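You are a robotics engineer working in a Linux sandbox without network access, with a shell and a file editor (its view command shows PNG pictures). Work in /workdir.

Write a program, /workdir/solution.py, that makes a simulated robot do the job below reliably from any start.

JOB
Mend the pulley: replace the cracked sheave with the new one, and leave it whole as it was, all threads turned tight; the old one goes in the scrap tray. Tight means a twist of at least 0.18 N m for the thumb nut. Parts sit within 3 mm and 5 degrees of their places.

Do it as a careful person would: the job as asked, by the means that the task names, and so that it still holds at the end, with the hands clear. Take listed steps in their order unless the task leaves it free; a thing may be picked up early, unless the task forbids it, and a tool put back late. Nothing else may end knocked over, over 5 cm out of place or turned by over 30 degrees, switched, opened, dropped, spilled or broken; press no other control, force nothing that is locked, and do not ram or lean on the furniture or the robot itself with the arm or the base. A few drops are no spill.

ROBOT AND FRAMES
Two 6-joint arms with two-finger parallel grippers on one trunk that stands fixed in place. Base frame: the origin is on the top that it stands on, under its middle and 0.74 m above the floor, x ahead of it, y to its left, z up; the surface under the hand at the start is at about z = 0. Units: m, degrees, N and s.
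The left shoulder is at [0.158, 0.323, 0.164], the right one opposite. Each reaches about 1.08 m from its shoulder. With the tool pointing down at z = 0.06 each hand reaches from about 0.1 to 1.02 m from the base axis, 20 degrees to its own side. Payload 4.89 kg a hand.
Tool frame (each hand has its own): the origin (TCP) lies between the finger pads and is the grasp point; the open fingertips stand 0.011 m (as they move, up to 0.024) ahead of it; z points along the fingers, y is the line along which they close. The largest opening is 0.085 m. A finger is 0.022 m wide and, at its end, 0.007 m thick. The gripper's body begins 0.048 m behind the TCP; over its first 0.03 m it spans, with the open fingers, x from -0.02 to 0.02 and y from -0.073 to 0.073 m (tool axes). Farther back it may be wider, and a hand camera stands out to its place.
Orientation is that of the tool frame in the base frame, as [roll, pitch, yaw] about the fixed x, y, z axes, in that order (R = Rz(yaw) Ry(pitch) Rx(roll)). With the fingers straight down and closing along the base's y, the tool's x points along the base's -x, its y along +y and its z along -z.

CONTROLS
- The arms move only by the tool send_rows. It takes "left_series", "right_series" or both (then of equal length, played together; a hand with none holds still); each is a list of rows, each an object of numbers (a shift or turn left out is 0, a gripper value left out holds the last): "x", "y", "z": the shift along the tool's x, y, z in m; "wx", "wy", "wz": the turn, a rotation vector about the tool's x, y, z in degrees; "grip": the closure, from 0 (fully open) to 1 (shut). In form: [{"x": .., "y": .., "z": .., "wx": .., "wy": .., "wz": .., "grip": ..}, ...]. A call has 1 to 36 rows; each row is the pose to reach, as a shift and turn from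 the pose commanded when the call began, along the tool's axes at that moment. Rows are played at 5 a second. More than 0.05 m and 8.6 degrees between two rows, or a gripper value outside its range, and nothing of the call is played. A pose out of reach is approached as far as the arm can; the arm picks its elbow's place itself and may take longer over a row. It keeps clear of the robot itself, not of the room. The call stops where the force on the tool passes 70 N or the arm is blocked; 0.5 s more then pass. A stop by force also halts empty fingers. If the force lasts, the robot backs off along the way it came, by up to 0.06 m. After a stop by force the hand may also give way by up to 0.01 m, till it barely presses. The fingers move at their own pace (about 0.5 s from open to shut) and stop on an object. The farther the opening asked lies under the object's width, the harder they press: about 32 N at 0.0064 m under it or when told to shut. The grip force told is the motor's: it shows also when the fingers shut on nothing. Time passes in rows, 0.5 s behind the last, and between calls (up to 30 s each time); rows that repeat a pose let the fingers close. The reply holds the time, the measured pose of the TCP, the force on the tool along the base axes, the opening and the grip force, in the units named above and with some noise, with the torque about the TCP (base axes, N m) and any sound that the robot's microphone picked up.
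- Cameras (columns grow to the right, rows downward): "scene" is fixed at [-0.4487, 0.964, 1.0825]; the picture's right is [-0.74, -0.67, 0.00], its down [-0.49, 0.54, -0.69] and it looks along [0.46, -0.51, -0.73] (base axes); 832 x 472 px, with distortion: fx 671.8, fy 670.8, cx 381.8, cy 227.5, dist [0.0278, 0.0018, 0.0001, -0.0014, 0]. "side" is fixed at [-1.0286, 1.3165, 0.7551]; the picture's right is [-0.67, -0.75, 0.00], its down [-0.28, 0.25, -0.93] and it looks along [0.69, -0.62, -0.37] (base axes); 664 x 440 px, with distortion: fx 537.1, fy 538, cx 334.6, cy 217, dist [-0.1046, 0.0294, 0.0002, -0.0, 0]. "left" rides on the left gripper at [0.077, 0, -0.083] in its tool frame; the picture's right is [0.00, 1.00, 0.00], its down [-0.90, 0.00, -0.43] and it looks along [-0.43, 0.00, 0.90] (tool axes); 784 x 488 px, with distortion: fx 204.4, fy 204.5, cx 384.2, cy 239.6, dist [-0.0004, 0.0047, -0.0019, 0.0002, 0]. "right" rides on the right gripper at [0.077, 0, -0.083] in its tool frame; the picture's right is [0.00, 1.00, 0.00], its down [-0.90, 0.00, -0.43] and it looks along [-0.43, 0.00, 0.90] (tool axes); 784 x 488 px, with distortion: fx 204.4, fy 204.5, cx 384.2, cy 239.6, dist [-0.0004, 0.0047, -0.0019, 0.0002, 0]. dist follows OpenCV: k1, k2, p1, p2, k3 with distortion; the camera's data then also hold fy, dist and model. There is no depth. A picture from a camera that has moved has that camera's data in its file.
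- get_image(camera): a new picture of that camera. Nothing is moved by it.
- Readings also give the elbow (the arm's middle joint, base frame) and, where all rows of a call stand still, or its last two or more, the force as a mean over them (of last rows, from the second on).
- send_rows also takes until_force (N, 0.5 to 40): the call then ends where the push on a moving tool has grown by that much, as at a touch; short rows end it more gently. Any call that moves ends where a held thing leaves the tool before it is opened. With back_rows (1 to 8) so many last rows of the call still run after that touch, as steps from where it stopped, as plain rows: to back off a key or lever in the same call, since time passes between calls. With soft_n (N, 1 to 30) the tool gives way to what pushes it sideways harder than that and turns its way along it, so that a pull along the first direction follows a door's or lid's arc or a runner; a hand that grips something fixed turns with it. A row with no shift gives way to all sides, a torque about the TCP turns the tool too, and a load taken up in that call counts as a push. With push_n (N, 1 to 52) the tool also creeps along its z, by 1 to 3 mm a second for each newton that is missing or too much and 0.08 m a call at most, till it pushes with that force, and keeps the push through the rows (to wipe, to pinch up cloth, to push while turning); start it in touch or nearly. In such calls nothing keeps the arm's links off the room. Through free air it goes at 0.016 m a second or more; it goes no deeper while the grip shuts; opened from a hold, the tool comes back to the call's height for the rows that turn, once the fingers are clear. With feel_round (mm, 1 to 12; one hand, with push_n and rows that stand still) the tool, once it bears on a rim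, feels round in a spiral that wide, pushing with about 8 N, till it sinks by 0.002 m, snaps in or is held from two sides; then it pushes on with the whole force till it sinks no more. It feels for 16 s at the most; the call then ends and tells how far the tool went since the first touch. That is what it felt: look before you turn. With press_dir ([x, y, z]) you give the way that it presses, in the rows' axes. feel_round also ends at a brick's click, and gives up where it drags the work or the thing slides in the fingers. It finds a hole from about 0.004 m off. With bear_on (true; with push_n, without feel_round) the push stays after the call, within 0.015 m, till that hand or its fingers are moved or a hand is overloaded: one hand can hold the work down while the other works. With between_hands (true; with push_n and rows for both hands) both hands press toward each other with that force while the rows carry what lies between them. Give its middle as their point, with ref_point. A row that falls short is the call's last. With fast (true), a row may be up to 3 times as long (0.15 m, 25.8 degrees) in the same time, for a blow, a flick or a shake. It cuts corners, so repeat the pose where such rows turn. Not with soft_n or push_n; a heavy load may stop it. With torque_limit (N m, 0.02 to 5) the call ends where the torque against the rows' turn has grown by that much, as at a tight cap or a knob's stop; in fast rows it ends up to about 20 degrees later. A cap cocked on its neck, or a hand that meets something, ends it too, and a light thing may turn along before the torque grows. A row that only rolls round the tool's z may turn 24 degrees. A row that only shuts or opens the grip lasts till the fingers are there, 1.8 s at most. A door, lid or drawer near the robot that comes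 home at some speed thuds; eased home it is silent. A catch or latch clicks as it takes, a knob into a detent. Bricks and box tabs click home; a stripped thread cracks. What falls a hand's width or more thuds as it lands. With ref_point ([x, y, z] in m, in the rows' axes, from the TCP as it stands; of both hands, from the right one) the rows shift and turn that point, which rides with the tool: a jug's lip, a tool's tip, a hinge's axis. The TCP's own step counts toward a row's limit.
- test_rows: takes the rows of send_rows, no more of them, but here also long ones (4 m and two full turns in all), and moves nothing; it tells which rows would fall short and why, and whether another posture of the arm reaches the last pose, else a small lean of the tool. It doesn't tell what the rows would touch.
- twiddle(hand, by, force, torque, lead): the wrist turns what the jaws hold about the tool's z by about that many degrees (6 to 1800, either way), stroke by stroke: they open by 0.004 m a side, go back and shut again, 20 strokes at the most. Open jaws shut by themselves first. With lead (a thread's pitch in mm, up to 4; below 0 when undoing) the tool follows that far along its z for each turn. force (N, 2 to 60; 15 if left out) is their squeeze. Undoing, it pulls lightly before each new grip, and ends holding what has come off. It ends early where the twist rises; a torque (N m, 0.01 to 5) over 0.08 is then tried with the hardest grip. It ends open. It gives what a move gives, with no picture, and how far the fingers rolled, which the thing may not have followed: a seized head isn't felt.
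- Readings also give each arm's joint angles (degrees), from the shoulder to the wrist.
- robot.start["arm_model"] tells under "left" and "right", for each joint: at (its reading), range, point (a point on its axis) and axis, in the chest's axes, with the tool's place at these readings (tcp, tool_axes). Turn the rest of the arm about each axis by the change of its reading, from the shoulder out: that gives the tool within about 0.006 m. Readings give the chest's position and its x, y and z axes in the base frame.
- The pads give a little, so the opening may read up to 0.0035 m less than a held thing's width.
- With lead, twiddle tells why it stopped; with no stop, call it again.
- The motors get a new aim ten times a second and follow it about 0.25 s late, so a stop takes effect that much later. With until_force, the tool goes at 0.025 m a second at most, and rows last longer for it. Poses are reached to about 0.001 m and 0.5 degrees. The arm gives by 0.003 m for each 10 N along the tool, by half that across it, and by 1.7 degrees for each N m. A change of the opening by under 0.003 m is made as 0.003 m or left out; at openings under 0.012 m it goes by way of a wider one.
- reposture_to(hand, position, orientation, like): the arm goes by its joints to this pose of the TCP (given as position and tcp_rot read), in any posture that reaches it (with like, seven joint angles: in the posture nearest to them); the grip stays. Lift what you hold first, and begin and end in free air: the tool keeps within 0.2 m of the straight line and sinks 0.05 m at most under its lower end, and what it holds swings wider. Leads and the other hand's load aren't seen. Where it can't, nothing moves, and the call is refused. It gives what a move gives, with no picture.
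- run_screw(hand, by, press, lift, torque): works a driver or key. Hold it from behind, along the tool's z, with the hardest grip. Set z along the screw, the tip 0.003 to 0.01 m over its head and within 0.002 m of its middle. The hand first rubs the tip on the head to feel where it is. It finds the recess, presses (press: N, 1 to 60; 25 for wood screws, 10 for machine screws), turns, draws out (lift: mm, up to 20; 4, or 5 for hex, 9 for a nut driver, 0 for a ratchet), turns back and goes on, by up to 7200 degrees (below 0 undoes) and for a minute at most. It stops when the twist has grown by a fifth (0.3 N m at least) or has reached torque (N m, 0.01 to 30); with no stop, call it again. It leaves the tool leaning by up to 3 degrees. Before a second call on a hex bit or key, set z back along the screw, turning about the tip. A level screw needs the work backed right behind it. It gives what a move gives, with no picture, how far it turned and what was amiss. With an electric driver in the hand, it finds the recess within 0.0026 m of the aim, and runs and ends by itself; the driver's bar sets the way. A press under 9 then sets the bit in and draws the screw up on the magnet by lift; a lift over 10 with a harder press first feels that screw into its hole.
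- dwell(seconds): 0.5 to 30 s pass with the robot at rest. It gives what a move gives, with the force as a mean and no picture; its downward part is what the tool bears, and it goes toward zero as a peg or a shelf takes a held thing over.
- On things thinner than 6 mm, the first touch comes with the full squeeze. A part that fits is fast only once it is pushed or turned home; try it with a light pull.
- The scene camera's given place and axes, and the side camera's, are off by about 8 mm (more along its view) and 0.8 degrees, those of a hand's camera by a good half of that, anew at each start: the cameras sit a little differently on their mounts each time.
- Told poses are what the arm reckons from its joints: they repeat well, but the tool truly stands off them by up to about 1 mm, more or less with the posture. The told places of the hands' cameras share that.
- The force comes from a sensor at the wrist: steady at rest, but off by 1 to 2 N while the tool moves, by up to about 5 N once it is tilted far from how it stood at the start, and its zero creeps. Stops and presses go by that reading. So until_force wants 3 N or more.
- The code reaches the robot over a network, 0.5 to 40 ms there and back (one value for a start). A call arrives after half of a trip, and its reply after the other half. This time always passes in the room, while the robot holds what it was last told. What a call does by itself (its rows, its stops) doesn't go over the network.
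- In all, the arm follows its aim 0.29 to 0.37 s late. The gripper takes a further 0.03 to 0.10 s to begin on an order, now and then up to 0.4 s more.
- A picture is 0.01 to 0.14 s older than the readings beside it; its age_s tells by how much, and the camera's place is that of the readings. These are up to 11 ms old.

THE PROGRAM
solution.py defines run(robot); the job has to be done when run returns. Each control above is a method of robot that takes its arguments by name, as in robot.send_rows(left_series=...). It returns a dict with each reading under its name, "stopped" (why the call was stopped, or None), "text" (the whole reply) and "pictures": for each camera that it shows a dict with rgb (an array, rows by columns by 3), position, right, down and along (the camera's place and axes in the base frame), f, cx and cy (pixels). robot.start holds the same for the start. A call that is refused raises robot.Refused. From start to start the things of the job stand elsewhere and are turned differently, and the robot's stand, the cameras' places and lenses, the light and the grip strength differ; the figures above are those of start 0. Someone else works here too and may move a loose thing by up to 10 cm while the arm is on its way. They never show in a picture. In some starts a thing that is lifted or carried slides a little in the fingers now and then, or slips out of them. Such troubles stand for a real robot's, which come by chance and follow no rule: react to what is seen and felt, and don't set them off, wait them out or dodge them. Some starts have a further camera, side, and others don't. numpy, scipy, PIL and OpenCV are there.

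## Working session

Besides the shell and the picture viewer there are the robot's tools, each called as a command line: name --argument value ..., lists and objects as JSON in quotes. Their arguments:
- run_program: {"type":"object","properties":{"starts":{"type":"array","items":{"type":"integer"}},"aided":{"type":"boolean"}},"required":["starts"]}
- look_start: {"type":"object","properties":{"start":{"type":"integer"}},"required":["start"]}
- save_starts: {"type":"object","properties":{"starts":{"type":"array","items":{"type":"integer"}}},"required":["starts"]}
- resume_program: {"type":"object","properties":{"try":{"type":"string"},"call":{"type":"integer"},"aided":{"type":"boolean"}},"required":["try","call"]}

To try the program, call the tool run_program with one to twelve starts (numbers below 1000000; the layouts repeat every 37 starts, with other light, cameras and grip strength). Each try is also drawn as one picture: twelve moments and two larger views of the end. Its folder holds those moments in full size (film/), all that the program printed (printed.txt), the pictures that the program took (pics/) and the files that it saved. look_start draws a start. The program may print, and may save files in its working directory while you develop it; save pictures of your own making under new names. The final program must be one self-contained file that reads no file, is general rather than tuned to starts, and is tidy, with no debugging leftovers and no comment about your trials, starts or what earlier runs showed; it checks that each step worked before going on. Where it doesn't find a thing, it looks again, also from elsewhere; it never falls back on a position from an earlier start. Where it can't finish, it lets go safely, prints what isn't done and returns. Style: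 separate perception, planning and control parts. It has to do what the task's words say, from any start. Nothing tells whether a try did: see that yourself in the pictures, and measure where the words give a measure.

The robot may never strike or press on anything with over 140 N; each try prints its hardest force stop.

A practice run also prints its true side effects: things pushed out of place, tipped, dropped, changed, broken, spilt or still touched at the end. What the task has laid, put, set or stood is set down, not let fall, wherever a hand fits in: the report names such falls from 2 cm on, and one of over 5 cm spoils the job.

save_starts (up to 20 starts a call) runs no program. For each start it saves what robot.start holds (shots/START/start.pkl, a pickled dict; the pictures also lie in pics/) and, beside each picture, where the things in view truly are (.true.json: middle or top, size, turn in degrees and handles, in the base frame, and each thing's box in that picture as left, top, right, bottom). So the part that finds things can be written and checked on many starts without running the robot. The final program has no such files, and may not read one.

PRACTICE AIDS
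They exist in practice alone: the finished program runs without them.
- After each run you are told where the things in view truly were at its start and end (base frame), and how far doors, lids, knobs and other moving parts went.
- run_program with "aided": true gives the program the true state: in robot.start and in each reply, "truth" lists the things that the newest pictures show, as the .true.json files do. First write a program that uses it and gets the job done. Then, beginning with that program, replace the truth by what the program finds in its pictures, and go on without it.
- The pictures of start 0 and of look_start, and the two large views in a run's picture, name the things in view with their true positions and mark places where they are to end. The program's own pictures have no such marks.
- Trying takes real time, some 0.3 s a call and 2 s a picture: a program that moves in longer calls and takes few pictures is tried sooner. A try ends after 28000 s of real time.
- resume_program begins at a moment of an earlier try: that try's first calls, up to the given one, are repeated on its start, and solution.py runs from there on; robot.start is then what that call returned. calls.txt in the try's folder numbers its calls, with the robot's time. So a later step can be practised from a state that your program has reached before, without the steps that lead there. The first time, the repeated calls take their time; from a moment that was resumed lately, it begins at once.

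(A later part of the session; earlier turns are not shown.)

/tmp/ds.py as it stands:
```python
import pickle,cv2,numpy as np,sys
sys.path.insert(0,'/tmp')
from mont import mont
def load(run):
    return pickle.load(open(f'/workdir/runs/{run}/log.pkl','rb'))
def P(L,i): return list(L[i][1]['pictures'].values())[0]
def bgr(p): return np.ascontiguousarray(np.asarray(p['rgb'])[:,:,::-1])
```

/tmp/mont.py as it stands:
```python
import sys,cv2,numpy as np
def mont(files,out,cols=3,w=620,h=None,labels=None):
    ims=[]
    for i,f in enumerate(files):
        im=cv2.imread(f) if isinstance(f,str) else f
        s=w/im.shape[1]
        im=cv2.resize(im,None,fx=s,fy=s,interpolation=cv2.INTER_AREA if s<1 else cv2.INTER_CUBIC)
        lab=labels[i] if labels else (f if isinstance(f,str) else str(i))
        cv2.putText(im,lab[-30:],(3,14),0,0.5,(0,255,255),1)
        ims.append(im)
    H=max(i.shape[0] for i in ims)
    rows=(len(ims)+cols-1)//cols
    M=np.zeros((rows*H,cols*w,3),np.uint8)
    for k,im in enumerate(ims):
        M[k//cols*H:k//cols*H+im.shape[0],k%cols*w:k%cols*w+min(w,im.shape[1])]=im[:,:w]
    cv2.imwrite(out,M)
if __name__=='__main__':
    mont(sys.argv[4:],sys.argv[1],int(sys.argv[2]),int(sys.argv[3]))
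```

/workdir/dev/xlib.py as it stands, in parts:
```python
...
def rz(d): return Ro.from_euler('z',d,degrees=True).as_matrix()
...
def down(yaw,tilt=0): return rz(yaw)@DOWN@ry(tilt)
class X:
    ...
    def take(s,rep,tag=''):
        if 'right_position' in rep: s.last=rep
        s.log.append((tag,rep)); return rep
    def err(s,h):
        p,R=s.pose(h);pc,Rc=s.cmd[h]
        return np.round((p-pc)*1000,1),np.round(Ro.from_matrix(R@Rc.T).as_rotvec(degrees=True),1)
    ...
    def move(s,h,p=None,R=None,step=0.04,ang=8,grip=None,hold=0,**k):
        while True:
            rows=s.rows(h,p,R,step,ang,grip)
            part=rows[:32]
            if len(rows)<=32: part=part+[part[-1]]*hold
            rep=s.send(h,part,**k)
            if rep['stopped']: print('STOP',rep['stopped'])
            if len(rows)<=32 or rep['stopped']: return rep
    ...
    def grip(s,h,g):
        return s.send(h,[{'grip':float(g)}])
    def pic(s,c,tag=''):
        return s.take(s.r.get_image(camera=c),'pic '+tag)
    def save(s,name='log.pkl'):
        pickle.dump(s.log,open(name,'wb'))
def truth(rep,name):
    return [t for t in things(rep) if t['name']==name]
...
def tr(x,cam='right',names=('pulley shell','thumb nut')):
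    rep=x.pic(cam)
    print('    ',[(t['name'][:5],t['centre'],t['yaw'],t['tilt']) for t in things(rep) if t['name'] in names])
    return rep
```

```bash
cd /workdir; for s in 4 10 11; do echo == $s; sed -E "s/'pulle', //; s/'thumb', //g" runs/008_start$s/detail.txt | cut -c1-210 | awk '/^fine/{n++; if(n%3!=0 && s!=4) next} {print}' s=$s | head -90; done
```

```text
== 4
yaw -98.0 off 0
pull 72.8 [0.31, 0.1036, 0.0943] e [ 0.  -0.4 -0.4] [-0.2  0.1 -0.3] F [-0.52, 0.09, -0.71] T [-0.02, -0.01, -0.02] op 0.0256 q7 -159.7  
look held 33
     [([0.312, 0.17, 0.037], -92.0, 0), ([0.313, 0.195, 0.066], -92.0, 0), ([0.31, 0.103, 0.085], -18.0, 0)]
above 75.5 [0.3101, 0.1036, 0.1052] e [ 0.1 -0.4  0.2] [-0.2  0.1 -0.3] F [-0.28, 0.13, -0.81] T [0.0, -0.01, -0.01] op 0.0256 q7 -159.7  
STOP stopped in row 15 (right hand): the force on the tool changed by as much as was asked; the commanded pose now lies on the row's line, as far along as the tool got
touch 79.0 [0.3098, 0.1032, 0.0923] e [0. 0. 0.] [0. 0. 0.] F [0.1, -0.1, 0.5] T [-0.03, 0.01, 0.02] op 0.0256 q7 -159.7 stopped in row 15 (right hand): the force on the tool changed by as much as was asked; th
rest 80.3 [0.3098, 0.1032, 0.0923] e [0. 0. 0.] [-0.   0.  -0.1] F [-0.07, -0.29, 0.14] T [-0.01, 0.0, 0.01] op 0.0256 q7 -159.7  
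look touch 37
     [([0.312, 0.169, 0.037], -92.0, 0), ([0.313, 0.195, 0.066], -92.0, 0), ([0.31, 0.103, 0.072], -18.0, 0)]
in 0 0 82.8 [0.3103, 0.1034, 0.0921] e [0.5 0.2 0. ] [ 0.1 -0.   0.2] F [-1.1, -2.0, 0.0] T [0.0, -0.04, 0.02] op 0.0256 q7 -80.1  
in 0 1 84.3 [0.31, 0.1036, 0.0918] e [ 0.2  0.4 -0.1] [ 0.2 -0.1  0.5] F [-0.3, -0.2, -0.5] T [0.03, -0.06, 0.05] op 0.0256 q7 -0.3  
in 0 2 86.0 [0.3099, 0.1034, 0.0916] e [ 0.1  0.2 -0. ] [ 0.1 -0.2  0.4] F [-0.2, 0.0, 0.1] T [0.01, -0.02, 0.02] op 0.0252 q7 79.9  
in 0 3 87.5 [0.3099, 0.1034, 0.0914] e [ 0.1  0.2 -0. ] [ 0.2 -0.1  0.4] F [-0.4, 0.0, 0.3] T [0.0, -0.08, 0.02] op 0.0252 q7 159.8  
look stroke 43
     [([0.312, 0.17, 0.037], -92.0, 0), ([0.313, 0.195, 0.066], -92.0, 0), ([0.31, 0.103, 0.072], 23.0, 0)]
in 1 0 94.9 [0.3098, 0.1032, 0.0917] e [0.  0.  0.5] [0.1 0.  0.5] F [0.0, 0.2, 0.0] T [-0.04, 0.0, 0.02] op 0.0256 q7 -80.3  
in 1 1 96.4 [0.3098, 0.1031, 0.0914] e [ 0.  -0.1  0.4] [ 0.3 -0.   0.4] F [-0.4, 0.5, -0.2] T [-0.06, -0.07, 0.02] op 0.0256 q7 -0.2  
in 1 2 97.9 [0.3097, 0.1031, 0.0912] e [-0.1 -0.1  0.4] [ 0.3 -0.2  0.1] F [-0.1, 0.2, 0.2] T [-0.02, -0.05, 0.02] op 0.0256 q7 80.1  
in 1 3 99.5 [0.3098, 0.1034, 0.0911] e [0.  0.2 0.6] [ 0.1 -0.3  0.5] F [-0.4, 0.1, -0.2] T [0.03, -0.06, 0.03] op 0.0256 q7 159.8  
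look stroke 51
     [([0.312, 0.17, 0.037], -92.0, 0), ([0.313, 0.195, 0.066], -92.0, 0), ([0.31, 0.103, 0.071], 63.0, 0)]
in 2 0 107.1 [0.3099, 0.1031, 0.0906] e [ 0.1 -0.1  0.3] [ 0.2 -0.1  0.1] F [-0.3, -0.1, -0.1] T [-0.02, -0.05, 0.02] op 0.026 q7 -79.9  
in 2 1 108.7 [0.31, 0.1033, 0.0905] e [0.2 0.1 0.4] [ 0.2 -0.1  0.1] F [-1.3, -3.0, 0.0] T [0.05, -0.09, 0.02] op 0.026 q7 0.1  
in 2 2 110.2 [0.3099, 0.1034, 0.0903] e [0.1 0.2 0.4] [ 0.1 -0.2  0.2] F [-0.5, -0.2, 0.0] T [0.05, -0.08, 0.02] op 0.026 q7 80.0  
in 2 3 111.7 [0.31, 0.1035, 0.09] e [0.2 0.3 0.3] [ 0.2 -0.2  0.2] F [-0.5, 0.1, 0.2] T [0.01, -0.1, 0.04] op 0.026 q7 160.0  
look stroke 59
     [([0.312, 0.17, 0.037], -92.0, 0), ([0.313, 0.195, 0.066], -92.0, 0), ([0.31, 0.103, 0.07], 103.0, 0)]
in 3 0 119.1 [0.3098, 0.1033, 0.0895] e [0.  0.1 0.1] [ 0.2 -0.1  0.2] F [-0.1, 0.0, 0.1] T [-0.02, -0.02, 0.03] op 0.0252 q7 -80.0  
in 3 1 120.6 [0.3102, 0.1034, 0.0893] e [0.4 0.2 0.1] [ 0.2 -0.1  0.2] F [-0.8, -0.2, 0.1] T [0.0, -0.1, 0.03] op 0.0252 q7 0.1  
in 3 2 122.2 [0.31, 0.1035, 0.0892] e [0.2 0.3 0.2] [ 0.1 -0.2  0.4] F [-0.6, 0.4, -0.1] T [-0.04, -0.09, 0.03] op 0.0252 q7 79.9  
in 3 3 123.7 [0.3101, 0.1035, 0.089] e [0.3 0.3 0.2] [ 0.2 -0.1  0.1] F [-0.6, -0.2, 0.1] T [0.01, -0.13, 0.04] op 0.0252 q7 160.1  
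look stroke 67
     [([0.313, 0.17, 0.037], -92.0, 0), ([0.314, 0.195, 0.066], -92.0, 0), ([0.31, 0.103, 0.069], 144.0, 0)]
in 4 0 131.1 [0.3099, 0.1035, 0.0894] e [0.1 0.3 0.8] [ 0.3 -0.2  0.4] F [-0.4, 0.3, 0.1] T [-0.03, -0.07, 0.03] op 0.0256 q7 -80.2  
in 4 1 132.7 [0.3099, 0.1035, 0.0892] e [0.1 0.3 0.9] [ 0.2 -0.3  0.3] F [-0.4, 0.2, -0.2] T [-0.04, -0.06, 0.04] op 0.0256 q7 -0.1  
in 4 2 134.2 [0.3099, 0.1035, 0.0889] e [0.1 0.3 0.8] [ 0.1 -0.2  0.3] F [-0.6, 0.3, -0.1] T [-0.02, -0.11, 0.02] op 0.0256 q7 79.9  
in 4 3 135.7 [0.3099, 0.1034, 0.0887] e [0.1 0.2 0.8] [0.1 0.  0.3] F [-0.8, 0.0, 0.3] T [0.01, -0.11, 0.03] op 0.0256 q7 159.9  
look stroke 75
     [([0.313, 0.17, 0.037], -92.0, 0), ([0.314, 0.195, 0.066], -92.0, 0), ([0.31, 0.103, 0.068], -176.0, 0)]
look before last 78
     [([0.313, 0.17, 0.037], -92.0, 0), ([0.314, 0.195, 0.066], -92.0, 0), ([0.31, 0.103, 0.068], -176.0, 0)]
fine 0 0 142.8 [0.3099, 0.1032, 0.0884] e [0.1 0.  0.5] [ 0.2 -0.2  0.2] F [-0.1, -0.1, 0.0] T [-0.01, -0.02, 0.02] op 0.026 q7 -145.0  
fine 0 1 143.9 [0.3099, 0.1032, 0.0884] e [0.1 0.  0.6] [ 0.2 -0.2  0.2] F [-0.6, 0.3, 0.3] T [-0.04, -0.09, 0.03] op 0.026 q7 -130.0  
fine 0 2 145.0 [0.3099, 0.1032, 0.0883] e [0.1 0.  0.5] [ 0.2 -0.2  0.1] F [-0.7, -0.2, -0.1] T [0.03, -0.1, 0.03] op 0.026 q7 -114.9  
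fine 0 3 146.2 [0.3099, 0.1032, 0.0883] e [0.1 0.  0.6] [ 0.1 -0.2  0.4] F [-0.3, -0.1, 0.0] T [0.03, -0.06, 0.03] op 0.026 q7 -100.1  
fine 0 4 147.3 [0.3099, 0.1032, 0.0882] e [0.1 0.  0.5] [ 0.1 -0.2  0.2] F [-0.2, -0.2, 0.3] T [0.05, -0.02, 0.02] op 0.026 q7 -84.9  
fine 0 5 148.4 [0.3099, 0.1032, 0.0882] e [0.1 0.  0.5] [ 0.1 -0.2  0.2] F [-0.3, 0.0, 0.3] T [0.01, -0.04, 0.02] op 0.026 q7 -70.0  
fine 0 6 149.5 [0.3099, 0.1032, 0.0881] e [0.1 0.  0.5] [ 0.1 -0.1  0.4] F [-0.4, 0.0, 0.3] T [0.01, -0.08, 0.04] op 0.026 q7 -55.1  
fine 0 7 150.7 [0.3099, 0.1032, 0.0881] e [0.1 0.  0.5] [ 0.1 -0.2  0.4] F [-0.8, 0.0, 0.2] T [0.02, -0.12, 0.02] op 0.026 q7 -40.1  
fine 0 8 151.8 [0.3099, 0.1032, 0.0881] e [0.1 0.  0.6] [ 0.1 -0.2  0.2] F [-0.3, 0.4, 0.0] T [-0.04, -0.03, 0.02] op 0.026 q7 -25.0  
fine 0 9 152.9 [0.3098, 0.1032, 0.088] e [0.  0.  0.5] [ 0.1 -0.2  0.3] F [-0.5, 0.0, 0.4] T [0.03, -0.08, 0.02] op 0.026 q7 -10.1  
fine 0 10 154.1 [0.3098, 0.1032, 0.088] e [0.  0.  0.5] [ 0.  -0.1  0.3] F [0.0, 0.0, 0.3] T [0.0, 0.0, 0.02] op 0.026 q7 5.0  
fine 0 11 155.2 [0.3098, 0.1032, 0.0879] e [0.  0.  0.5] [ 0.1 -0.1  0.3] F [-0.6, 0.3, 0.3] T [-0.04, -0.1, 0.03] op 0.026 q7 20.0  
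fine 0 12 156.3 [0.3102, 0.1032, 0.0879] e [0.4 0.  0.5] [ 0.1 -0.1  0.2] F [0.4, -0.3, 0.3] T [0.02, -0.1, 0.02] op 0.026 q7 35.0  
fine 0 13 158.4 [0.3099, 0.1033, 0.088] e [0.1 0.1 0.7] [ 0.1 -0.   0.5] F [-0.8, 0.5, 0.2] T [-0.02, -0.11, 0.03] op 0.026 q7 49.8  
fine 0 14 159.5 [0.3098, 0.1034, 0.0882] e [0.  0.2 0.9] [0.  0.  0.2] F [-0.8, 0.3, 0.0] T [0.0, -0.08, 0.03] op 0.026 q7 65.1  
fine 0 15 160.7 [0.3101, 0.1034, 0.0883] e [0.3 0.2 1. ] [-0.1 -0.3  0.3] F [-0.9, 0.4, -0.3] T [-0.14, -0.05, 0.02] op 0.026 q7 80.1  
fine 0 16 161.8 [0.31, 0.1033, 0.0882] e [0.2 0.1 1. ] [-0.  -0.1  0.5] F [-0.7, 0.6, -0.3] T [-0.04, -0.05, 0.03] op 0.026 q7 94.7  
fine 0 17 162.9 [0.3099, 0.1033, 0.0883] e [0.1 0.1 1.1] [-0.  -0.4  0.2] F [-0.6, 0.2, 0.7] T [-0.08, 0.01, 0.03] op 0.026 q7 110.2  
fine 0 18 164.0 [0.3103, 0.1035, 0.0886] e [0.5 0.3 1.5] [ 0.1 -0.1  0.2] F [-0.3, 0.3, 0.3] T [0.0, -0.07, -0.01] op 0.026 q7 125.1  
fine 0 19 165.2 [0.31, 0.1035, 0.0887] e [0.2 0.3 1.6] [-0.   0.1  0.4] F [-1.0, 0.5, 0.1] T [-0.06, -0.11, 0.04] op 0.026 q7 139.8  
fine 0 20 166.3 [0.3098, 0.1035, 0.0888] e [0.  0.3 1.7] [-0.  -0.1  0.1] F [-0.4, 0.6, -0.2] T [-0.05, -0.02, 0.01] op 0.026 q7 155.2  
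look stroke 101
     [([0.313, 0.169, 0.037], -93.0, 1), ([0.315, 0.195, 0.067], -93.0, 1), ([0.31, 0.103, 0.068], -131.0, 1)]
fine 1 0 174.3 [0.3103, 0.1032, 0.0885] e [0.5 0.  1.5] [0.  0.  0.3] F [-1.6, -2.5, 0.7] T [-0.02, -0.12, 0.03] op 0.0252 q7 -145.1  
fine 1 1 175.4 [0.3103, 0.103, 0.0884] e [ 0.5 -0.2  1.4] [ 0.1 -0.   0.4] F [-0.5, -0.4, 0.5] T [-0.06, -0.1, 0.01] op 0.0252 q7 -130.2  
fine 1 2 176.6 [0.3106, 0.1033, 0.0884] e [0.8 0.1 1.5] [0.1 0.  0.4] F [-1.9, -2.2, 0.2] T [0.0, -0.18, 0.03] op 0.0252 q7 -115.3  
fine 1 3 177.7 [0.3102, 0.1036, 0.0883] e [0.4 0.4 1.4] [0.1 0.  0.4] F [-1.3, -0.2, 0.0] T [0.02, -0.08, 0.04] op 0.0252 q7 -100.2  
fine 1 4 178.8 [0.3101, 0.1034, 0.0883] e [0.3 0.2 1.4] [0.2 0.  0.4] F [-0.9, -0.5, 0.0] T [-0.01, -0.08, 0.04] op 0.0252 q7 -85.2  
fine 1 5 180.0 [0.31, 0.1034, 0.0883] e [0.2 0.2 1.5] [0.2 0.  0.4] F [-1.0, -0.6, 0.0] T [0.03, -0.09, 0.01] op 0.0252 q7 -70.3  
fine 1 6 181.1 [0.3099, 0.1033, 0.0882] e [0.1 0.1 1.4] [0.3 0.  0.2] F [-0.8, -0.3, 0.0] T [0.0, -0.06, 0.03] op 0.0252 q7 -55.0  
fine 1 7 182.2 [0.3098, 0.1033, 0.0882] e [0.  0.1 1.5] [ 0.3 -0.   0.1] F [-0.8, 0.1, 0.0] T [-0.02, -0.07, 0.03] op 0.0252 q7 -40.0  
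fine 1 8 183.3 [0.3102, 0.1032, 0.0881] e [0.4 0.  1.4] [ 0.3 -0.   0.4] F [-0.7, -0.2, 0.6] T [-0.01, -0.04, 0.03] op 0.0252 q7 -25.2  
fine 1 9 184.5 [0.31, 0.1033, 0.0881] e [0.2 0.1 1.4] [ 0.3 -0.1  0.2] F [-1.1, 0.0, 0.2] T [0.03, -0.11, 0.03] op 0.0252 q7 -10.0  
fine 1 10 185.6 [0.3099, 0.1034, 0.088] e [0.1 0.2 1.4] [ 0.3 -0.1  0.3] F [-0.7, 0.5, 0.0] T [-0.03, -0.06, 0.03] op 0.0252 q7 4.9  
fine 1 11 186.7 [0.3099, 0.1034, 0.088] e [0.1 0.2 1.4] [ 0.3 -0.2  0.4] F [-0.7, 0.4, 0.0] T [0.0, -0.06, 0.03] op 0.0252 q7 19.8  
fine 1 12 187.9 [0.3098, 0.1035, 0.088] e [0.  0.3 1.5] [ 0.3 -0.2  0.4] F [-0.6, 0.3, 0.1] T [0.03, -0.06, 0.02] op 0.0252 q7 34.9  
fine 1 13 189.9 [0.3097, 0.1036, 0.088] e [-0.1  0.4  1.5] [ 0.2 -0.2  0.3] F [-0.4, 0.2, 0.1] T [0.03, -0.04, 0.02] op 0.0252 q7 50.0  
fine 1 14 191.1 [0.3096, 0.1037, 0.0882] e [-0.2  0.5  1.7] [ 0.1 -0.2  0.2] F [-0.6, 0.6, 0.3] T [-0.02, -0.06, 0.03] op 0.0252 q7 65.1  
fine 1 15 192.2 [0.3095, 0.1039, 0.0884] e [-0.3  0.7  2. ] [-0.  -0.1  0.2] F [-0.8, 0.3, -0.2] T [0.03, -0.04, 0.05] op 0.0252 q7 80.1  
fine 1 16 193.3 [0.31, 0.1038, 0.0886] e [0.2 0.6 2.2] [-0.1 -0.3  0.3] F [-1.2, -0.2, 0.4] T [-0.05, -0.05, 0.05] op 0.0252 q7 95.1  
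fine 1 17 194.5 [0.3096, 0.1038, 0.0886] e [-0.2  0.6  2.3] [0.1 0.1 0.5] F [-1.0, 0.2, 0.0] T [0.01, 0.01, 0.09] op 0.0252 q7 109.8  
look rise 123
     [([0.334, 0.165, 0.037], -111.0, 0), ([0.343, 0.189, 0.067], -111.0, 0), ([0.31, 0.103, 0.067], -41.0, 0)]
fine 1 18 195.7 [0.31, 0.1039, 0.0885] e [0.2 0.7 2.2] [ 0.2 -0.2  0.4] F [-0.7, 0.3, 0.5] T [-0.06, 0.01, 0.04] op 0.0252 q7 124.9  
fine 1 19 196.8 [0.3096, 0.1041, 0.0888] e [-0.2  0.9  2.5] [0.2 0.1 0.6] F [-0.9, 0.6, 0.3] T [0.03, 0.04, 0.11] op 0.0252 q7 139.6  
look rise 126
     [([0.358, 0.149, 0.037], -136.0, 0), ([0.376, 0.167, 0.067], -136.0, 0), ([0.309, 0.103, 0.067], -71.0, 0)]
fine 1 20 198.0 [0.3099, 0.1035, 0.0891] e [0.1 0.3 2.9] [0.3 0.3 0.4] F [-1.2, 0.8, -0.1] T [0.01, -0.04, 0.08] op 0.0252 q7 154.7  
== 10
yaw -74.0 off 0.0015
pull 70.8 [0.3123, 0.0737, 0.0943] e [ 0.3 -0.3 -0.4] [-0.1 -0.2 -0.2] F [-0.18, -0.06, 0.13] T [-0.05, -0.01, 0.01] op 0.0255 q7 -159.7  
look held 33
     [([0.294, 0.137, 0.037], -74.0, 0), ([0.287, 0.162, 0.066], -74.0, 0), ([0.312, 0.073, 0.086], 6.0, 0)]
above 73.4 [0.3133, 0.0752, 0.1051] e [-0.   0.5  0.1] [-0.1 -0.2 -0.2] F [0.03, -0.04, -0.18] T [0.02, -0.05, 0.01] op 0.0255 q7 -159.7  
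STOP stopped in row 12 (right hand): the force on the tool changed by as much as was asked; the commanded pose now lies on the row's line, as far along as the tool got
touch 76.3 [0.3131, 0.075, 0.0959] e [0. 0. 0.] [0. 0. 0.] F [-0.4, 0.1, 1.4] T [-0.04, -0.01, 0.01] op 0.0255 q7 -159.7 stopped in row 12 (right hand): the force on the tool changed by as much as was asked; th
rest 77.6 [0.3131, 0.075, 0.0959] e [0. 0. 0.] [0. 0. 0.] F [-0.24, -0.1, 1.1] T [-0.05, 0.05, 0.02] op 0.0255 q7 -159.7  
look touch 37
     [([0.294, 0.137, 0.037], -74.0, 0), ([0.287, 0.162, 0.066], -74.0, 0), ([0.313, 0.074, 0.076], 6.0, 0)]
in 0 0 80.0 [0.3131, 0.0747, 0.096] e [-0.  -0.3  0.3] [0.2 0.1 0.4] F [-0.1, 0.0, 0.4] T [-0.09, 0.02, 0.01] op 0.0255 q7 -80.2  
in 0 1 81.5 [0.313, 0.0743, 0.0962] e [-0.1 -0.7  0.7] [ 0.3 -0.1  0.4] F [-0.4, 0.1, 0.2] T [-0.12, -0.04, 0.01] op 0.0255 q7 -0.2  
in 0 2 83.0 [0.3131, 0.0745, 0.096] e [-0.  -0.5  0.8] [0.1 0.2 0.4] F [-0.9, -0.4, 2.0] T [-0.06, 0.04, 0.01] op 0.0255 q7 79.8  
in 0 3 84.5 [0.3129, 0.0748, 0.095] e [-0.2 -0.2 -0. ] [ 0.1  0.1 -0. ] F [-0.1, -0.2, 0.5] T [0.02, 0.01, 0.01] op 0.0255 q7 160.2  
look stroke 43
     [([0.294, 0.137, 0.037], -74.0, 0), ([0.287, 0.162, 0.066], -74.0, 0), ([0.313, 0.074, 0.075], 46.0, 0)]
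in 1 0 91.7 [0.3131, 0.0744, 0.0948] e [-0.  -0.6 -0. ] [ 0.3 -0.1  0.4] F [-0.1, -1.2, 0.0] T [-0.13, -0.07, 0.04] op 0.0252 q7 -80.2  
in 1 1 93.2 [0.3128, 0.0749, 0.0946] e [-0.3 -0.1  0. ] [ 0.3 -0.1  0.2] F [-0.7, 0.0, 0.0] T [0.0, 0.03, 0.03] op 0.0252 q7 0.1  
in 1 2 94.7 [0.3135, 0.0753, 0.0945] e [0.4 0.3 0.1] [0.4 0.1 0.1] F [0.3, 1.5, 0.0] T [-0.08, -0.07, 0.04] op 0.0252 q7 80.1  
in 1 3 96.2 [0.314, 0.0749, 0.0943] e [ 0.9 -0.1  0.2] [ 0.3 -0.2  0.5] F [1.2, -0.6, 0.4] T [-0.04, -0.01, 0.04] op 0.0252 q7 159.7  
look stroke 51
     [([0.294, 0.137, 0.037], -73.0, 0), ([0.287, 0.161, 0.066], -73.0, 0), ([0.313, 0.073, 0.072], 87.0, 0)]
in 2 0 103.3 [0.3134, 0.0747, 0.0939] e [ 0.3 -0.3 -0. ] [0.2 0.  0.1] F [0.8, -3.7, 1.0] T [0.03, 0.07, 0.01] op 0.0259 q7 -79.9  
in 2 1 104.8 [0.3134, 0.0748, 0.0936] e [ 0.3 -0.2 -0.1] [ 0.2 -0.2  0.4] F [0.2, -0.7, 0.8] T [-0.02, 0.03, 0.04] op 0.0259 q7 -0.1  
in 2 2 106.3 [0.3136, 0.0752, 0.0934] e [ 0.5  0.2 -0.1] [ 0.2 -0.1  0.3] F [0.8, 0.3, 0.1] T [0.01, 0.08, 0.04] op 0.0259 q7 80.0  
in 2 3 107.8 [0.3136, 0.0746, 0.0932] e [ 0.5 -0.4 -0.1] [ 0.1 -0.1  0.2] F [0.6, 0.3, 0.6] T [-0.13, -0.01, 0.05] op 0.0259 q7 160.1  
look stroke 59
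     [([0.294, 0.137, 0.037], -73.0, 0), ([0.287, 0.161, 0.066], -73.0, 0), ([0.313, 0.073, 0.071], 127.0, 0)]
in 3 0 115.0 [0.3134, 0.0742, 0.093] e [ 0.3 -0.8 -0. ] [0.1 0.  0.4] F [-0.8, -0.3, 0.6] T [-0.11, -0.07, 0.04] op 0.0255 q7 -80.2  
in 3 1 116.5 [0.314, 0.0744, 0.093] e [ 0.9 -0.6  0.2] [0.2 0.1 0.2] F [0.2, -2.6, 0.9] T [0.01, 0.05, 0.05] op 0.0255 q7 0.0  
in 3 2 118.0 [0.3136, 0.0748, 0.0928] e [ 0.5 -0.2  0.2] [ 0.4 -0.1  0.3] F [1.1, 1.5, 0.0] T [0.02, -0.03, 0.0] op 0.0255 q7 80.0  
in 3 3 119.5 [0.3134, 0.0746, 0.0924] e [ 0.3 -0.4  0. ] [ 0.3 -0.3  0.4] F [1.8, 0.9, 0.7] T [0.02, 0.06, 0.02] op 0.0255 q7 159.9  
look stroke 67
     [([0.294, 0.137, 0.037], -74.0, 0), ([0.287, 0.161, 0.066], -74.0, 0), ([0.313, 0.073, 0.07], 168.0, 0)]
in 4 0 126.7 [0.3139, 0.0743, 0.0925] e [ 0.8 -0.7  0.3] [0.2 0.  0.2] F [-0.1, -2.1, -0.1] T [-0.1, -0.01, 0.04] op 0.0252 q7 -80.1  
in 4 1 128.2 [0.3134, 0.0744, 0.0923] e [ 0.3 -0.6  0.4] [0.2 0.1 0.4] F [-0.6, 0.5, -0.1] T [-0.1, -0.03, 0.04] op 0.0252 q7 -0.2  
in 4 2 129.7 [0.3132, 0.0749, 0.092] e [ 0.1 -0.1  0.3] [ 0.2 -0.2  0.4] F [-0.3, -0.4, 0.2] T [0.08, -0.04, 0.04] op 0.0252 q7 80.0  
in 4 3 131.2 [0.3134, 0.0752, 0.0918] e [0.3 0.2 0.3] [ 0.2 -0.1  0.1] F [0.9, -0.2, 0.7] T [0.01, 0.04, 0.04] op 0.0252 q7 160.2  
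look stroke 75
     [([0.294, 0.138, 0.037], -73.0, 0), ([0.287, 0.162, 0.066], -73.0, 0), ([0.313, 0.074, 0.069], -153.0, 0)]
look before last 78
     [([0.294, 0.138, 0.037], -73.0, 0), ([0.287, 0.162, 0.066], -73.0, 0), ([0.313, 0.074, 0.069], -153.0, 0)]
fine 0 2 140.1 [0.3132, 0.0748, 0.0915] e [ 0.1 -0.2  0.1] [0.1 0.  0.2] F [-0.1, -0.7, 0.9] T [0.03, -0.01, 0.01] op 0.0259 q7 -115.0  
fine 0 5 143.4 [0.3131, 0.0747, 0.0914] e [-0.  -0.3  0.1] [0.2 0.  0. ] F [-0.2, -0.3, 0.7] T [0.0, 0.0, 0.02] op 0.0259 q7 -69.8  
fine 0 8 147.6 [0.313, 0.0745, 0.0917] e [-0.1 -0.5  0.6] [ 0.1 -0.1  0.4] F [0.0, 0.1, 0.7] T [0.0, 0.03, 0.04] op 0.0259 q7 -25.1  
fine 0 11 150.8 [0.3133, 0.0745, 0.0921] e [ 0.2 -0.5  1.1] [-0.   0.1  0.3] F [-0.4, 0.2, 0.6] T [-0.06, -0.06, 0.03] op 0.0259 q7 19.9  
fine 0 14 154.1 [0.3137, 0.0747, 0.0917] e [ 0.6 -0.3  0.8] [-0.   0.2  0.1] F [-0.4, 0.0, 0.8] T [-0.14, -0.03, 0.04] op 0.0259 q7 65.2  
fine 0 17 157.3 [0.3136, 0.0749, 0.0919] e [ 0.5 -0.1  1.1] [-0.   0.1  0.3] F [-0.2, 1.0, 0.0] T [-0.12, 0.0, 0.02] op 0.0259 q7 110.0  
fine 0 20 160.6 [0.3132, 0.0749, 0.0924] e [ 0.1 -0.1  1.7] [-0.1 -0.   0.3] F [0.3, 0.6, 1.1] T [-0.09, 0.06, 0.02] op 0.0259 q7 155.1  
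look stroke 101
     [([0.303, 0.139, 0.037], -81.0, 1), ([0.299, 0.165, 0.067], -81.0, 1), ([0.313, 0.074, 0.07], -108.0, 1)]
fine 1 2 170.4 [0.3137, 0.074, 0.092] e [ 0.6 -1.   1.5] [0.2 0.1 0.2] F [-0.4, -0.8, 0.5] T [0.0, -0.06, 0.04] op 0.0252 q7 -115.0  
fine 1 5 173.7 [0.3129, 0.0742, 0.0919] e [-0.2 -0.8  1.5] [0.3 0.1 0.3] F [-0.9, -0.8, 0.8] T [-0.02, 0.01, 0.04] op 0.0252 q7 -70.2  
fine 1 8 177.0 [0.3133, 0.0743, 0.0918] e [ 0.2 -0.7  1.5] [ 0.3 -0.1  0.3] F [-0.3, -0.4, 0.7] T [0.02, -0.02, 0.03] op 0.0252 q7 -25.1  
fine 1 11 180.2 [0.313, 0.0747, 0.0916] e [-0.1 -0.3  1.4] [0.2 0.  0.2] F [-0.2, 1.1, 0.4] T [-0.06, 0.05, 0.03] op 0.0252 q7 20.1  
fine 1 14 184.4 [0.3139, 0.0746, 0.0917] e [ 0.8 -0.4  1.6] [0.1 0.  0.4] F [0.1, 0.4, 0.8] T [-0.07, 0.04, 0.04] op 0.0252 q7 64.9  
fine 1 17 187.7 [0.3138, 0.0749, 0.092] e [ 0.7 -0.1  2.1] [-0.   0.1  0.4] F [-0.3, 0.4, 0.4] T [-0.03, -0.03, 0.04] op 0.0252 q7 109.9  
fine 1 20 190.9 [0.3136, 0.075, 0.0921] e [0.5 0.  2.3] [-0.1 -0.   0.5] F [0.4, 0.3, 0.4] T [-0.06, 0.06, 0.03] op 0.0252 q7 154.8  
look stroke 126
     [([0.303, 0.139, 0.037], -81.0, 1), ([0.299, 0.164, 0.067], -81.0, 1), ([0.313, 0.073, 0.068], -62.0, 1)]
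fine 2 2 200.8 [0.3129, 0.0739, 0.0922] e [-0.2 -1.1  2.5] [0.5 0.  0.3] F [-0.4, -0.8, -0.3] T [-0.02, 0.06, 0.04] op 0.0259 q7 -115.1  
fine 2 5 204.0 [0.3132, 0.0741, 0.0923] e [ 0.1 -0.9  2.7] [0.2 0.  0.2] F [-0.2, -2.3, -0.3] T [-0.05, -0.12, -0.01] op 0.0259 q7 -69.9  
fine 2 8 207.3 [0.3135, 0.0743, 0.0922] e [ 0.4 -0.7  2.7] [ 0.3 -0.2  0.3] F [-1.0, -0.7, 0.9] T [0.08, -0.04, 0.03] op 0.0259 q7 -25.1  
fine 2 11 210.6 [0.313, 0.0747, 0.092] e [-0.1 -0.3  2.7] [ 0.  -0.1  0.3] F [-0.9, 0.5, 0.2] T [-0.07, -0.11, 0.05] op 0.0259 q7 20.1  
fine 2 14 213.8 [0.3135, 0.0747, 0.0918] e [ 0.4 -0.3  2.6] [0.1 0.  0.3] F [0.5, 1.3, 0.1] T [-0.08, 0.04, 0.02] op 0.0259 q7 65.0  
fine 2 17 217.1 [0.3135, 0.075, 0.0915] e [0.4 0.  2.4] [0.2 0.1 0.5] F [0.0, 0.4, -0.2] T [-0.06, 0.0, 0.12] op 0.0259 q7 109.7  
look rise 148
     [([0.303, 0.139, 0.037], -80.0, 0), ([0.298, 0.164, 0.066], -80.0, 0), ([0.314, 0.074, 0.066], 28.0, 0)]
look rise 150
     [([0.314, 0.14, 0.037], -91.0, 0), ([0.315, 0.166, 0.066], -91.0, 0), ([0.313, 0.074, 0.066], 13.0, 0)]
look rise 152
     [([0.331, 0.138, 0.037], -105.0, 0), ([0.338, 0.162, 0.066], -105.0, 0), ([0.314, 0.073, 0.066], -2.0, 0)]
look end 155
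     [([0.331, 0.138, 0.037], -105.0, 0), ([0.338, 0.162, 0.066], -105.0, 0), ([0.314, 0.073, 0.066], -2.0, 0)]
== 11
yaw -107.0 off 0.0028
pull 69.3 [0.3259, 0.0677, 0.0944] e [-0.1 -0.3 -0.3] [-0.3 -0.1  0.1] F [-0.11, 0.01, -0.7] T [0.0, -0.01, 0.0] op 0.026 q7 -160.0  
look held 33
     [([0.345, 0.132, 0.037], -107.0, 0), ([0.353, 0.156, 0.066], -107.0, 0), ([0.326, 0.067, 0.085], -27.0, 0)]
above 71.8 [0.3286, 0.0687, 0.1046] e [ 0.1 -0.6 -0.4] [-0.3 -0.1  0.1] F [-0.15, 0.03, -0.75] T [-0.01, -0.04, 0.0] op 0.026 q7 -160.1  
STOP stopped in row 10 (right hand): the force on the tool changed by as much as was asked; the commanded pose now lies on the row's line, as far along as the tool got
touch 74.3 [0.3281, 0.0692, 0.0971] e [0. 0. 0.] [0. 0. 0.] F [-0.3, -0.3, 0.3] T [0.06, -0.05, 0.02] op 0.026 q7 -160.1 stopped in row 10 (right hand): the force on the tool changed by as much as was asked; th
rest 75.5 [0.3281, 0.0692, 0.0971] e [0. 0. 0.] [0. 0. 0.] F [-0.13, -0.11, 0.03] T [0.01, -0.01, 0.01] op 0.026 q7 -160.1  
look touch 37
     [([0.345, 0.132, 0.037], -107.0, 0), ([0.353, 0.156, 0.066], -107.0, 0), ([0.328, 0.069, 0.078], -27.0, 0)]
in 0 0 77.8 [0.328, 0.0691, 0.0971] e [-0.1 -0.1  0.2] [0.1 0.3 0.1] F [0.2, -0.4, -0.1] T [0.04, 0.04, 0.01] op 0.026 q7 -80.3  
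in 0 1 79.2 [0.3279, 0.069, 0.0971] e [-0.2 -0.2  0.4] [ 0.3  0.2 -0. ] F [0.4, -0.4, 0.0] T [0.04, 0.06, -0.01] op 0.026 q7 -0.3  
in 0 2 80.6 [0.329, 0.0692, 0.097] e [0.9 0.  0.6] [ 0.3  0.1 -0.3] F [-0.2, -0.7, 2.7] T [0.0, 0.01, 0.01] op 0.026 q7 80.1  
in 0 3 82.0 [0.3288, 0.0688, 0.097] e [ 0.7 -0.4  0.8] [ 0.2  0.3 -0.1] F [-0.4, -0.6, 3.2] T [0.0, -0.04, 0.01] op 0.026 q7 159.8  
look stroke 43
     [([0.345, 0.132, 0.037], -107.0, 0), ([0.353, 0.156, 0.066], -107.0, 0), ([0.328, 0.068, 0.077], 13.0, 0)]
in 1 0 89.1 [0.3285, 0.0693, 0.096] e [ 0.4  0.1 -0. ] [ 0.4  0.1 -0.2] F [0.4, -0.5, -0.1] T [0.07, 0.06, 0.01] op 0.0 q7 -80.0  
in 1 1 90.5 [0.3285, 0.0692, 0.0959] e [0.4 0.  0.1] [ 0.2 -0.1 -0.3] F [0.2, -0.5, 0.0] T [0.07, 0.03, 0.01] op 0.0 q7 0.2  
in 1 2 91.9 [0.3284, 0.0691, 0.0957] e [ 0.3 -0.1  0.1] [-0.   0.1 -0.1] F [0.0, -0.3, -0.4] T [0.06, 0.01, 0.0] op 0.0 q7 79.9  
in 1 3 93.6 [0.3283, 0.0692, 0.0957] e [0.2 0.  0.4] [ 0.1  0.1 -0.1] F [-0.1, -0.4, 0.0] T [0.07, 0.01, -0.01] op 0.0 q7 159.9  
look stroke 51
     [([0.345, 0.131, 0.037], -105.0, 0), ([0.351, 0.155, 0.066], -105.0, 0), ([0.286, 0.035, 0.01], -157.0, 180)]
in 2 0 100.6 [0.3282, 0.069, 0.0956] e [ 0.1 -0.2  0.5] [ 0.5  0.2 -0.3] F [-0.4, -0.1, -0.1] T [0.03, -0.04, -0.01] op 0.0 q7 -80.0  
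in 2 1 102.0 [0.3283, 0.069, 0.095] e [ 0.2 -0.2  0.1] [ 0.3 -0.1  0. ] F [0.0, -0.1, -0.1] T [0.01, -0.01, 0.01] op 0.0 q7 -0.2  
in 2 2 103.5 [0.3283, 0.0689, 0.095] e [ 0.2 -0.3  0.3] [ 0.4  0.2 -0.2] F [0.0, 0.1, -0.1] T [0.0, 0.0, 0.01] op 0.0 q7 79.9  
in 2 3 104.9 [0.3283, 0.0689, 0.095] e [ 0.2 -0.3  0.5] [ 0.4  0.1 -0.3] F [0.2, -0.2, 0.3] T [0.02, 0.04, 0.0] op 0.0 q7 160.1  
look stroke 59
     [([0.344, 0.131, 0.037], -105.0, 0), ([0.351, 0.155, 0.066], -105.0, 0), ([0.286, 0.035, 0.01], -157.0, 180)]
in 3 0 111.7 [0.3285, 0.0691, 0.095] e [0. 0. 0.] [0. 0. 0.] F [0.1, -0.4, -0.1] T [0.04, 0.02, 0.01] op 0.0 q7 -124.4 stopped in row 3 (right hand): the held thing left the tool; the commanded pose is now the 
in 3 1 113.2 [0.3285, 0.0691, 0.0951] e [ 0.  -0.   0.3] [ 0.2 -0.3  0.1] F [0.1, 0.0, -0.2] T [0.0, 0.01, 0.02] op 0.0 q7 -44.5  
in 3 2 114.6 [0.3284, 0.0691, 0.095] e [-0.1 -0.   0.4] [ 0.2 -0.3 -0.1] F [0.1, -0.3, -0.1] T [0.06, 0.01, 0.02] op 0.0 q7 35.7  
in 3 3 116.0 [0.3286, 0.0691, 0.095] e [ 0.1 -0.   0.7] [ 0.  -0.1 -0.2] F [-0.4, -0.6, 2.9] T [-0.03, 0.0, 0.01] op 0.0 q7 115.8  
look stroke 67
     [([0.344, 0.131, 0.037], -106.0, 0), ([0.351, 0.156, 0.066], -106.0, 0), ([0.286, 0.035, 0.01], -157.0, 180)]
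in 4 0 122.7 [0.328, 0.0697, 0.0949] e [-0.5  0.6  0.8] [ -0.2  -0.2 -29.2] F [0.8, 0.4, 2.8] T [-0.01, -0.03, 0.0] op 0.0 q7 -95.0  
in 4 1 124.1 [0.328, 0.0699, 0.0949] e [-0.5  0.8  1. ] [ -0.2  -0.2 -29. ] F [0.2, -0.6, 3.5] T [0.02, 0.0, 0.02] op 0.0 q7 -15.2  
in 4 2 125.5 [0.3277, 0.0696, 0.0948] e [-0.8  0.5  1.1] [ -0.3  -0.1 -29.3] F [1.0, -0.2, 3.7] T [0.0, 0.01, 0.04] op 0.0 q7 65.1  
in 4 3 126.9 [0.3277, 0.0697, 0.0949] e [-0.8  0.6  1.4] [ -0.2   0.  -29. ] F [0.6, 0.1, 3.3] T [0.0, 0.01, 0.01] op 0.0 q7 144.8  
look stroke 75
     [([0.344, 0.131, 0.037], -106.0, 0), ([0.351, 0.156, 0.066], -106.0, 0), ([0.286, 0.035, 0.01], -157.0, 180)]
look before last 78
     [([0.344, 0.131, 0.037], -106.0, 0), ([0.351, 0.156, 0.066], -106.0, 0), ([0.286, 0.035, 0.01], -157.0, 180)]
fine 0 2 135.6 [0.3275, 0.07, 0.095] e [-0.  -0.1  0. ] [-0.   0.1 -0.1] F [0.0, 0.0, 0.1] T [-0.01, 0.02, 0.01] op 0.0 q7 -134.0  
fine 0 5 138.6 [0.3275, 0.07, 0.095] e [-0.  -0.1  0.2] [ 0.1  0.1 -0. ] F [-0.1, 0.2, 0.0] T [-0.02, -0.01, 0.02] op 0.0 q7 -89.2  
fine 0 8 141.6 [0.3275, 0.0699, 0.095] e [-0.  -0.2  0.3] [0.1 0.2 0.1] F [0.0, -0.2, -0.2] T [0.04, 0.01, 0.01] op 0.0 q7 -44.3  
fine 0 11 144.7 [0.3275, 0.0699, 0.095] e [-0.  -0.2  0.4] [ 0.2  0.2 -0. ] F [0.1, -0.1, -0.4] T [0.0, 0.02, 0.0] op 0.0 q7 0.7  
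fine 0 14 147.7 [0.3276, 0.0698, 0.095] e [ 0.1 -0.3  0.5] [ 0.  -0.4  0.1] F [0.1, -0.4, -0.5] T [0.07, 0.03, 0.01] op 0.0 q7 45.9  
fine 0 17 150.7 [0.3275, 0.0698, 0.095] e [-0.  -0.3  0.6] [-0.2 -0.2  0.1] F [0.2, -0.3, -0.2] T [0.04, 0.03, 0.0] op 0.0 q7 90.8  
fine 0 20 153.8 [0.3274, 0.0699, 0.095] e [-0.1 -0.2  0.8] [ 0.2  0.1 -0. ] F [0.1, 0.0, -0.3] T [-0.01, 0.03, 0.01] op 0.0 q7 135.7  
look stroke 101
     [([0.344, 0.132, 0.037], -106.0, 0), ([0.351, 0.156, 0.066], -106.0, 0), ([0.286, 0.035, 0.01], -157.0, 180)]
fine 1 2 162.5 [0.3277, 0.0708, 0.095] e [0.2 0.7 0.9] [-0.  -0.  -3.8] F [0.1, -0.5, -0.1] T [0.07, 0.02, 0.0] op 0.0 q7 -130.3  
fine 1 5 165.5 [0.3278, 0.0708, 0.095] e [0.3 0.7 1. ] [-0.  -0.  -3.6] F [0.3, 0.0, -0.4] T [0.0, 0.04, 0.01] op 0.0 q7 -85.5  
fine 1 8 168.6 [0.327, 0.0701, 0.095] e [-0.5  0.   1.1] [-0.  -0.  -3.6] F [0.0, -0.1, 0.1] T [0.04, 0.01, 0.01] op 0.0 q7 -40.5  
fine 1 11 171.6 [0.3274, 0.0712, 0.095] e [-0.1  1.1  1.2] [ 0.1 -0.3 -3.6] F [0.4, -0.6, -0.3] T [0.07, 0.06, 0.01] op 0.0 q7 4.6  
fine 1 14 174.6 [0.3275, 0.0712, 0.0949] e [-0.   1.1  1.3] [-0.1 -0.2 -3.7] F [0.3, 0.0, 0.0] T [0.01, 0.05, 0.0] op 0.0 q7 49.8  
fine 1 17 177.7 [0.3275, 0.071, 0.0949] e [-0.   0.9  1.4] [-0.2 -0.4 -3.8] F [0.1, -0.5, -0.3] T [0.08, 0.03, 0.01] op 0.0 q7 94.9  
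fine 1 20 180.7 [0.3275, 0.0711, 0.0949] e [-0.   1.   1.5] [-0.  -0.5 -3.7] F [0.2, -0.4, -0.4] T [0.06, 0.03, 0.0] op 0.0 q7 139.9  
look stroke 126
     [([0.344, 0.132, 0.037], -106.0, 0), ([0.351, 0.156, 0.066], -106.0, 0), ([0.286, 0.035, 0.01], -157.0, 180)]
fine 2 2 189.2 [0.3275, 0.0709, 0.0949] e [-0.   0.8  1.6] [-0.3 -0.1 -3.8] F [0.1, -0.4, -0.3] T [0.07, 0.03, 0.01] op 0.0 q7 -130.1  
fine 2 5 192.2 [0.3274, 0.0709, 0.0949] e [-0.1  0.8  1.7] [-0.2 -0.2 -3.6] F [-0.1, -0.5, -0.1] T [0.07, 0.0, 0.02] op 0.0 q7 -85.3  
fine 2 8 195.3 [0.3274, 0.0708, 0.0949] e [-0.1  0.7  1.9] [-0.1 -0.2 -3.7] F [-0.2, -0.3, 0.1] T [0.05, -0.01, -0.01] op 0.0 q7 -40.3  
fine 2 11 198.3 [0.3274, 0.0708, 0.095] e [-0.1  0.7  2.1] [-0.2 -0.4 -3.7] F [0.0, -0.2, -0.1] T [0.03, 0.02, 0.01] op 0.0 q7 4.9  
fine 2 14 201.3 [0.3274, 0.0707, 0.095] e [-0.1  0.6  2.2] [ 0.1 -0.1 -3.6] F [0.1, -0.5, -0.1] T [0.09, 0.03, 0.01] op 0.0 q7 49.6  
fine 2 17 204.4 [0.3275, 0.0707, 0.095] e [-0.   0.6  2.3] [-0.  -0.  -3.5] F [-0.2, -0.2, 0.1] T [0.05, -0.02, 0.01] op 0.0 q7 94.4  
fine 2 20 207.4 [0.3277, 0.0706, 0.095] e [0.2 0.5 2.4] [ 0.1 -0.  -3.7] F [-0.1, -0.3, -0.4] T [0.07, -0.01, 0.02] op 0.0 q7 139.6  
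look stroke 151
     [([0.344, 0.132, 0.037], -106.0, 0), ([0.351, 0.156, 0.066], -106.0, 0), ([0.286, 0.035, 0.01], -157.0, 180)]
look end 156
     [([0.344, 0.132, 0.037], -106.0, 0), ([0.351, 0.156, 0.066], -106.0, 0), ([0.286, 0.035, 0.01], -157.0, 180)]
```

```bash
cd /workdir; python3 - <<'E'
import sys; sys.path.insert(0,'/tmp')
from ds import *
L=load('008_start4')
for i in (92,93,94):
    r=L[i][1]; print(i,r['text'][:900].replace('\n',' | ')); print([k for k in r if k not in L[0][1]])
E
sed -n '92,96p' runs/008_start4/calls.txt | cut -c1-300
```

```text
92 time_s: 156.3 | left_position: [0.2497, 0.6998, 0.3501] | left_tcp_rot: [-180.0, 0.0, 180.0] | left_contact_force: [-0.1, 0.2, 0.0] | left_ft_torque: [-0.02, -0.02, 0.01] | left_opening: 0.0852 | left_grip_force: 0.1 | left_joint angles: [-79.3, -25.0, 0.0, 108.8, 83.8, 90.0, -79.2] | left_elbow: [0.0329, 0.2421, 0.5489] | right_position: [0.3102, 0.1032, 0.0879] | right_tcp_rot: [-179.9, 0.0, -163.9] | right_contact_force: [0.4, -0.3, 0.3] | right_ft_torque: [0.02, -0.1, 0.02] | right_opening: 0.026 | right_grip_force: 41.9 | right_joint angles: [51.1, 20.5, 0.0, 105.8, 126.2, 90.0, 35.0] | right_elbow: [0.1481, -0.3, 0.5619] | right joints allow a turn about the tool's z of: [140.0, -210.0] | chest position: [0.0002, 0.0, 0.1639] | chest axes: [[1.0, 0.0, 0.0], [0.0, 1.0, 0.0], [0.0, 0.0, 1.0]]
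["right joints allow a turn about the tool's z of"]
93 time_s: 158.4 | left_position: [0.2497, 0.6998, 0.3501] | left_tcp_rot: [-180.0, 0.0, 180.0] | left_contact_force: [0.1, 0.4, 0.0] | left_ft_torque: [-0.05, 0.01, 0.0] | left_opening: 0.0852 | left_grip_force: 0.1 | left_joint angles: [-79.3, -25.0, 0.0, 108.8, 83.8, 90.0, -79.2] | left_elbow: [0.0329, 0.2421, 0.5489] | right_position: [0.3099, 0.1033, 0.088] | right_tcp_rot: [-179.9, -0.1, -178.6] | right_contact_force: [-0.8, 0.5, 0.2] | right_ft_torque: [-0.02, -0.11, 0.03] | right_opening: 0.026 | right_grip_force: 41.6 | right_joint angles: [51.1, 20.5, 0.0, 105.8, 126.1, 90.0, 49.8] | right_elbow: [0.1481, -0.3, 0.5619] | right joints allow a turn about the tool's z of: [120.0, -220.0] | chest position: [0.0002, 0.0, 0.1639] | chest axes: [[1.0, 0.0, 0.0], [0.0, 1.0, 0.0], [0.0, 0.0, 1.0]]
["right joints allow a turn about the tool's z of"]
94 time_s: 159.5 | left_position: [0.2497, 0.6998, 0.3501] | left_tcp_rot: [-180.0, 0.0, 180.0] | left_contact_force: [0.0, 0.1, 0.2] | left_ft_torque: [0.0, 0.01, 0.0] | left_opening: 0.0852 | left_grip_force: 0.2 | left_joint angles: [-79.3, -25.0, 0.0, 108.8, 83.8, 90.0, -79.2] | left_elbow: [0.0329, 0.2421, 0.5489] | right_position: [0.3098, 0.1034, 0.0882] | right_tcp_rot: [-179.8, -0.1, 166.1] | right_contact_force: [-0.8, 0.3, 0.0] | right_ft_torque: [0.0, -0.08, 0.03] | right_opening: 0.026 | right_grip_force: 41.3 | right_joint angles: [51.1, 20.5, 0.0, 105.7, 125.9, 90.0, 65.1] | right_elbow: [0.1481, -0.3, 0.5619] | right joints allow a turn about the tool's z of: [110.0, -240.0] | chest position: [0.0002, 0.0, 0.1639] | chest axes: [[1.0, 0.0, 0.0], [0.0, 1.0, 0.0], [0.0, 0.0, 1.0]]
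["right joints allow a turn about the tool's z of"]
92 155.2 s send_rows
93 156.3 s send_rows
94 158.4 s send_rows
95 159.5 s send_rows
96 160.7 s send_rows
```

```bash
cd /workdir; cat > dev/e7.py <<'E'
import sys,io,contextlib
def V(*a): return np.array(a,float)
def run(robot):
    with open('detail.txt','w') as f, contextlib.redirect_stdout(f):
        x=X(robot)
        try: body(robot,x)
        finally: x.save()
def body(robot,x):
    yaw=truth(robot.start,'outer cheek')[0]['yaw']
    n=sorted([np.array(t['centre'][:2]) for t in truth(robot.start,'thumb nut')],key=lambda v:v[1])
    c=(n[0]+n[1])/2
    tl,trr={98:(12,12),74:(20,20)}.get(int(round(-yaw)),(3,27))
    Y=yaw+180
    P={}
    for h,p,yw,t in (('left',n[1],Y-180,tl),('right',n[0],Y,trr)):
        R=down(yw,-t)
        low=0.0615+0.011*np.sin(np.radians(t))
        tcp=V(*p,0.069)-R[:,2]*(0.024-(0.069-low)/np.cos(np.radians(t)))
        P[h]=(tcp,R,V(*p,0.069))
    for h in P: x.move(h,[*x.cmd[h][0][:2],0.36])
    x.move('left',[0.3,0.5,0.36]); x.move('right',[0.3,-0.1,0.36])
    for h in ('left','right'):
        tcp,R,_=P[h]
        x.move(h,None,R,grip=0.5)
        x.move(h,tcp-R[:,2]*0.15)
        r=x.move(h,tcp-R[:,2]*0.03,step=0.02); print(h,r['text'][:0],r['stopped'],x.err(h))
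        r=x.move(h,tcp,step=0.008); print(h,r['stopped'],x.err(h),[l for l in r['text'].split('\n') if ':' not in l])
    x.pic('scene'); x.pic('left'); tr(x)
    for h in P: x.grip(h,1)
    def T():
        r=x.last; return r['right_ft_torque'],r['left_ft_torque'],r.get('right_contact_force'),r['right_opening'],r['left_opening']
    x.take(robot.dwell(seconds=0.6)); print([k for k in x.last if 'mean' in k or 'torque' in k]); print('base',T())
    for h,lim in (('right',0.9),('left',0.33)):
        for k in range(22):
            p,R=x.cmd[h]; piv=P[h][2]; Q=rz(-3)
            r=x.move(h,piv+Q@(p-piv),Q@R,hold=1)
            print(h,3*(k+1),r[h+'_ft_torque'],r[h+'_contact_force'],'other',r[('left' if h=='right' else 'right')+'_ft_torque'][2],x.err(h)[1][2],r['stopped'] or '',[l for l in r['text'].split('\n') if 'sound' in l or 'hear' in l])
            if k%4==3: tr(x)
            if r[h+'_ft_torque'][2]>lim or r['stopped']: break
        tr(x)
        x.grip(h,0.55); x.move(h,P[h][0],P[h][1]); x.grip(h,1); print('regrip',T())
    for h in P: x.grip(h,0.5)
    for h in P: x.move(h,P[h][0]-P[h][1][:,2]*0.1)
    tr(x)
E
cat dev/xlib.py dev/e7.py > solution.py
```

```text
(no output)
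```

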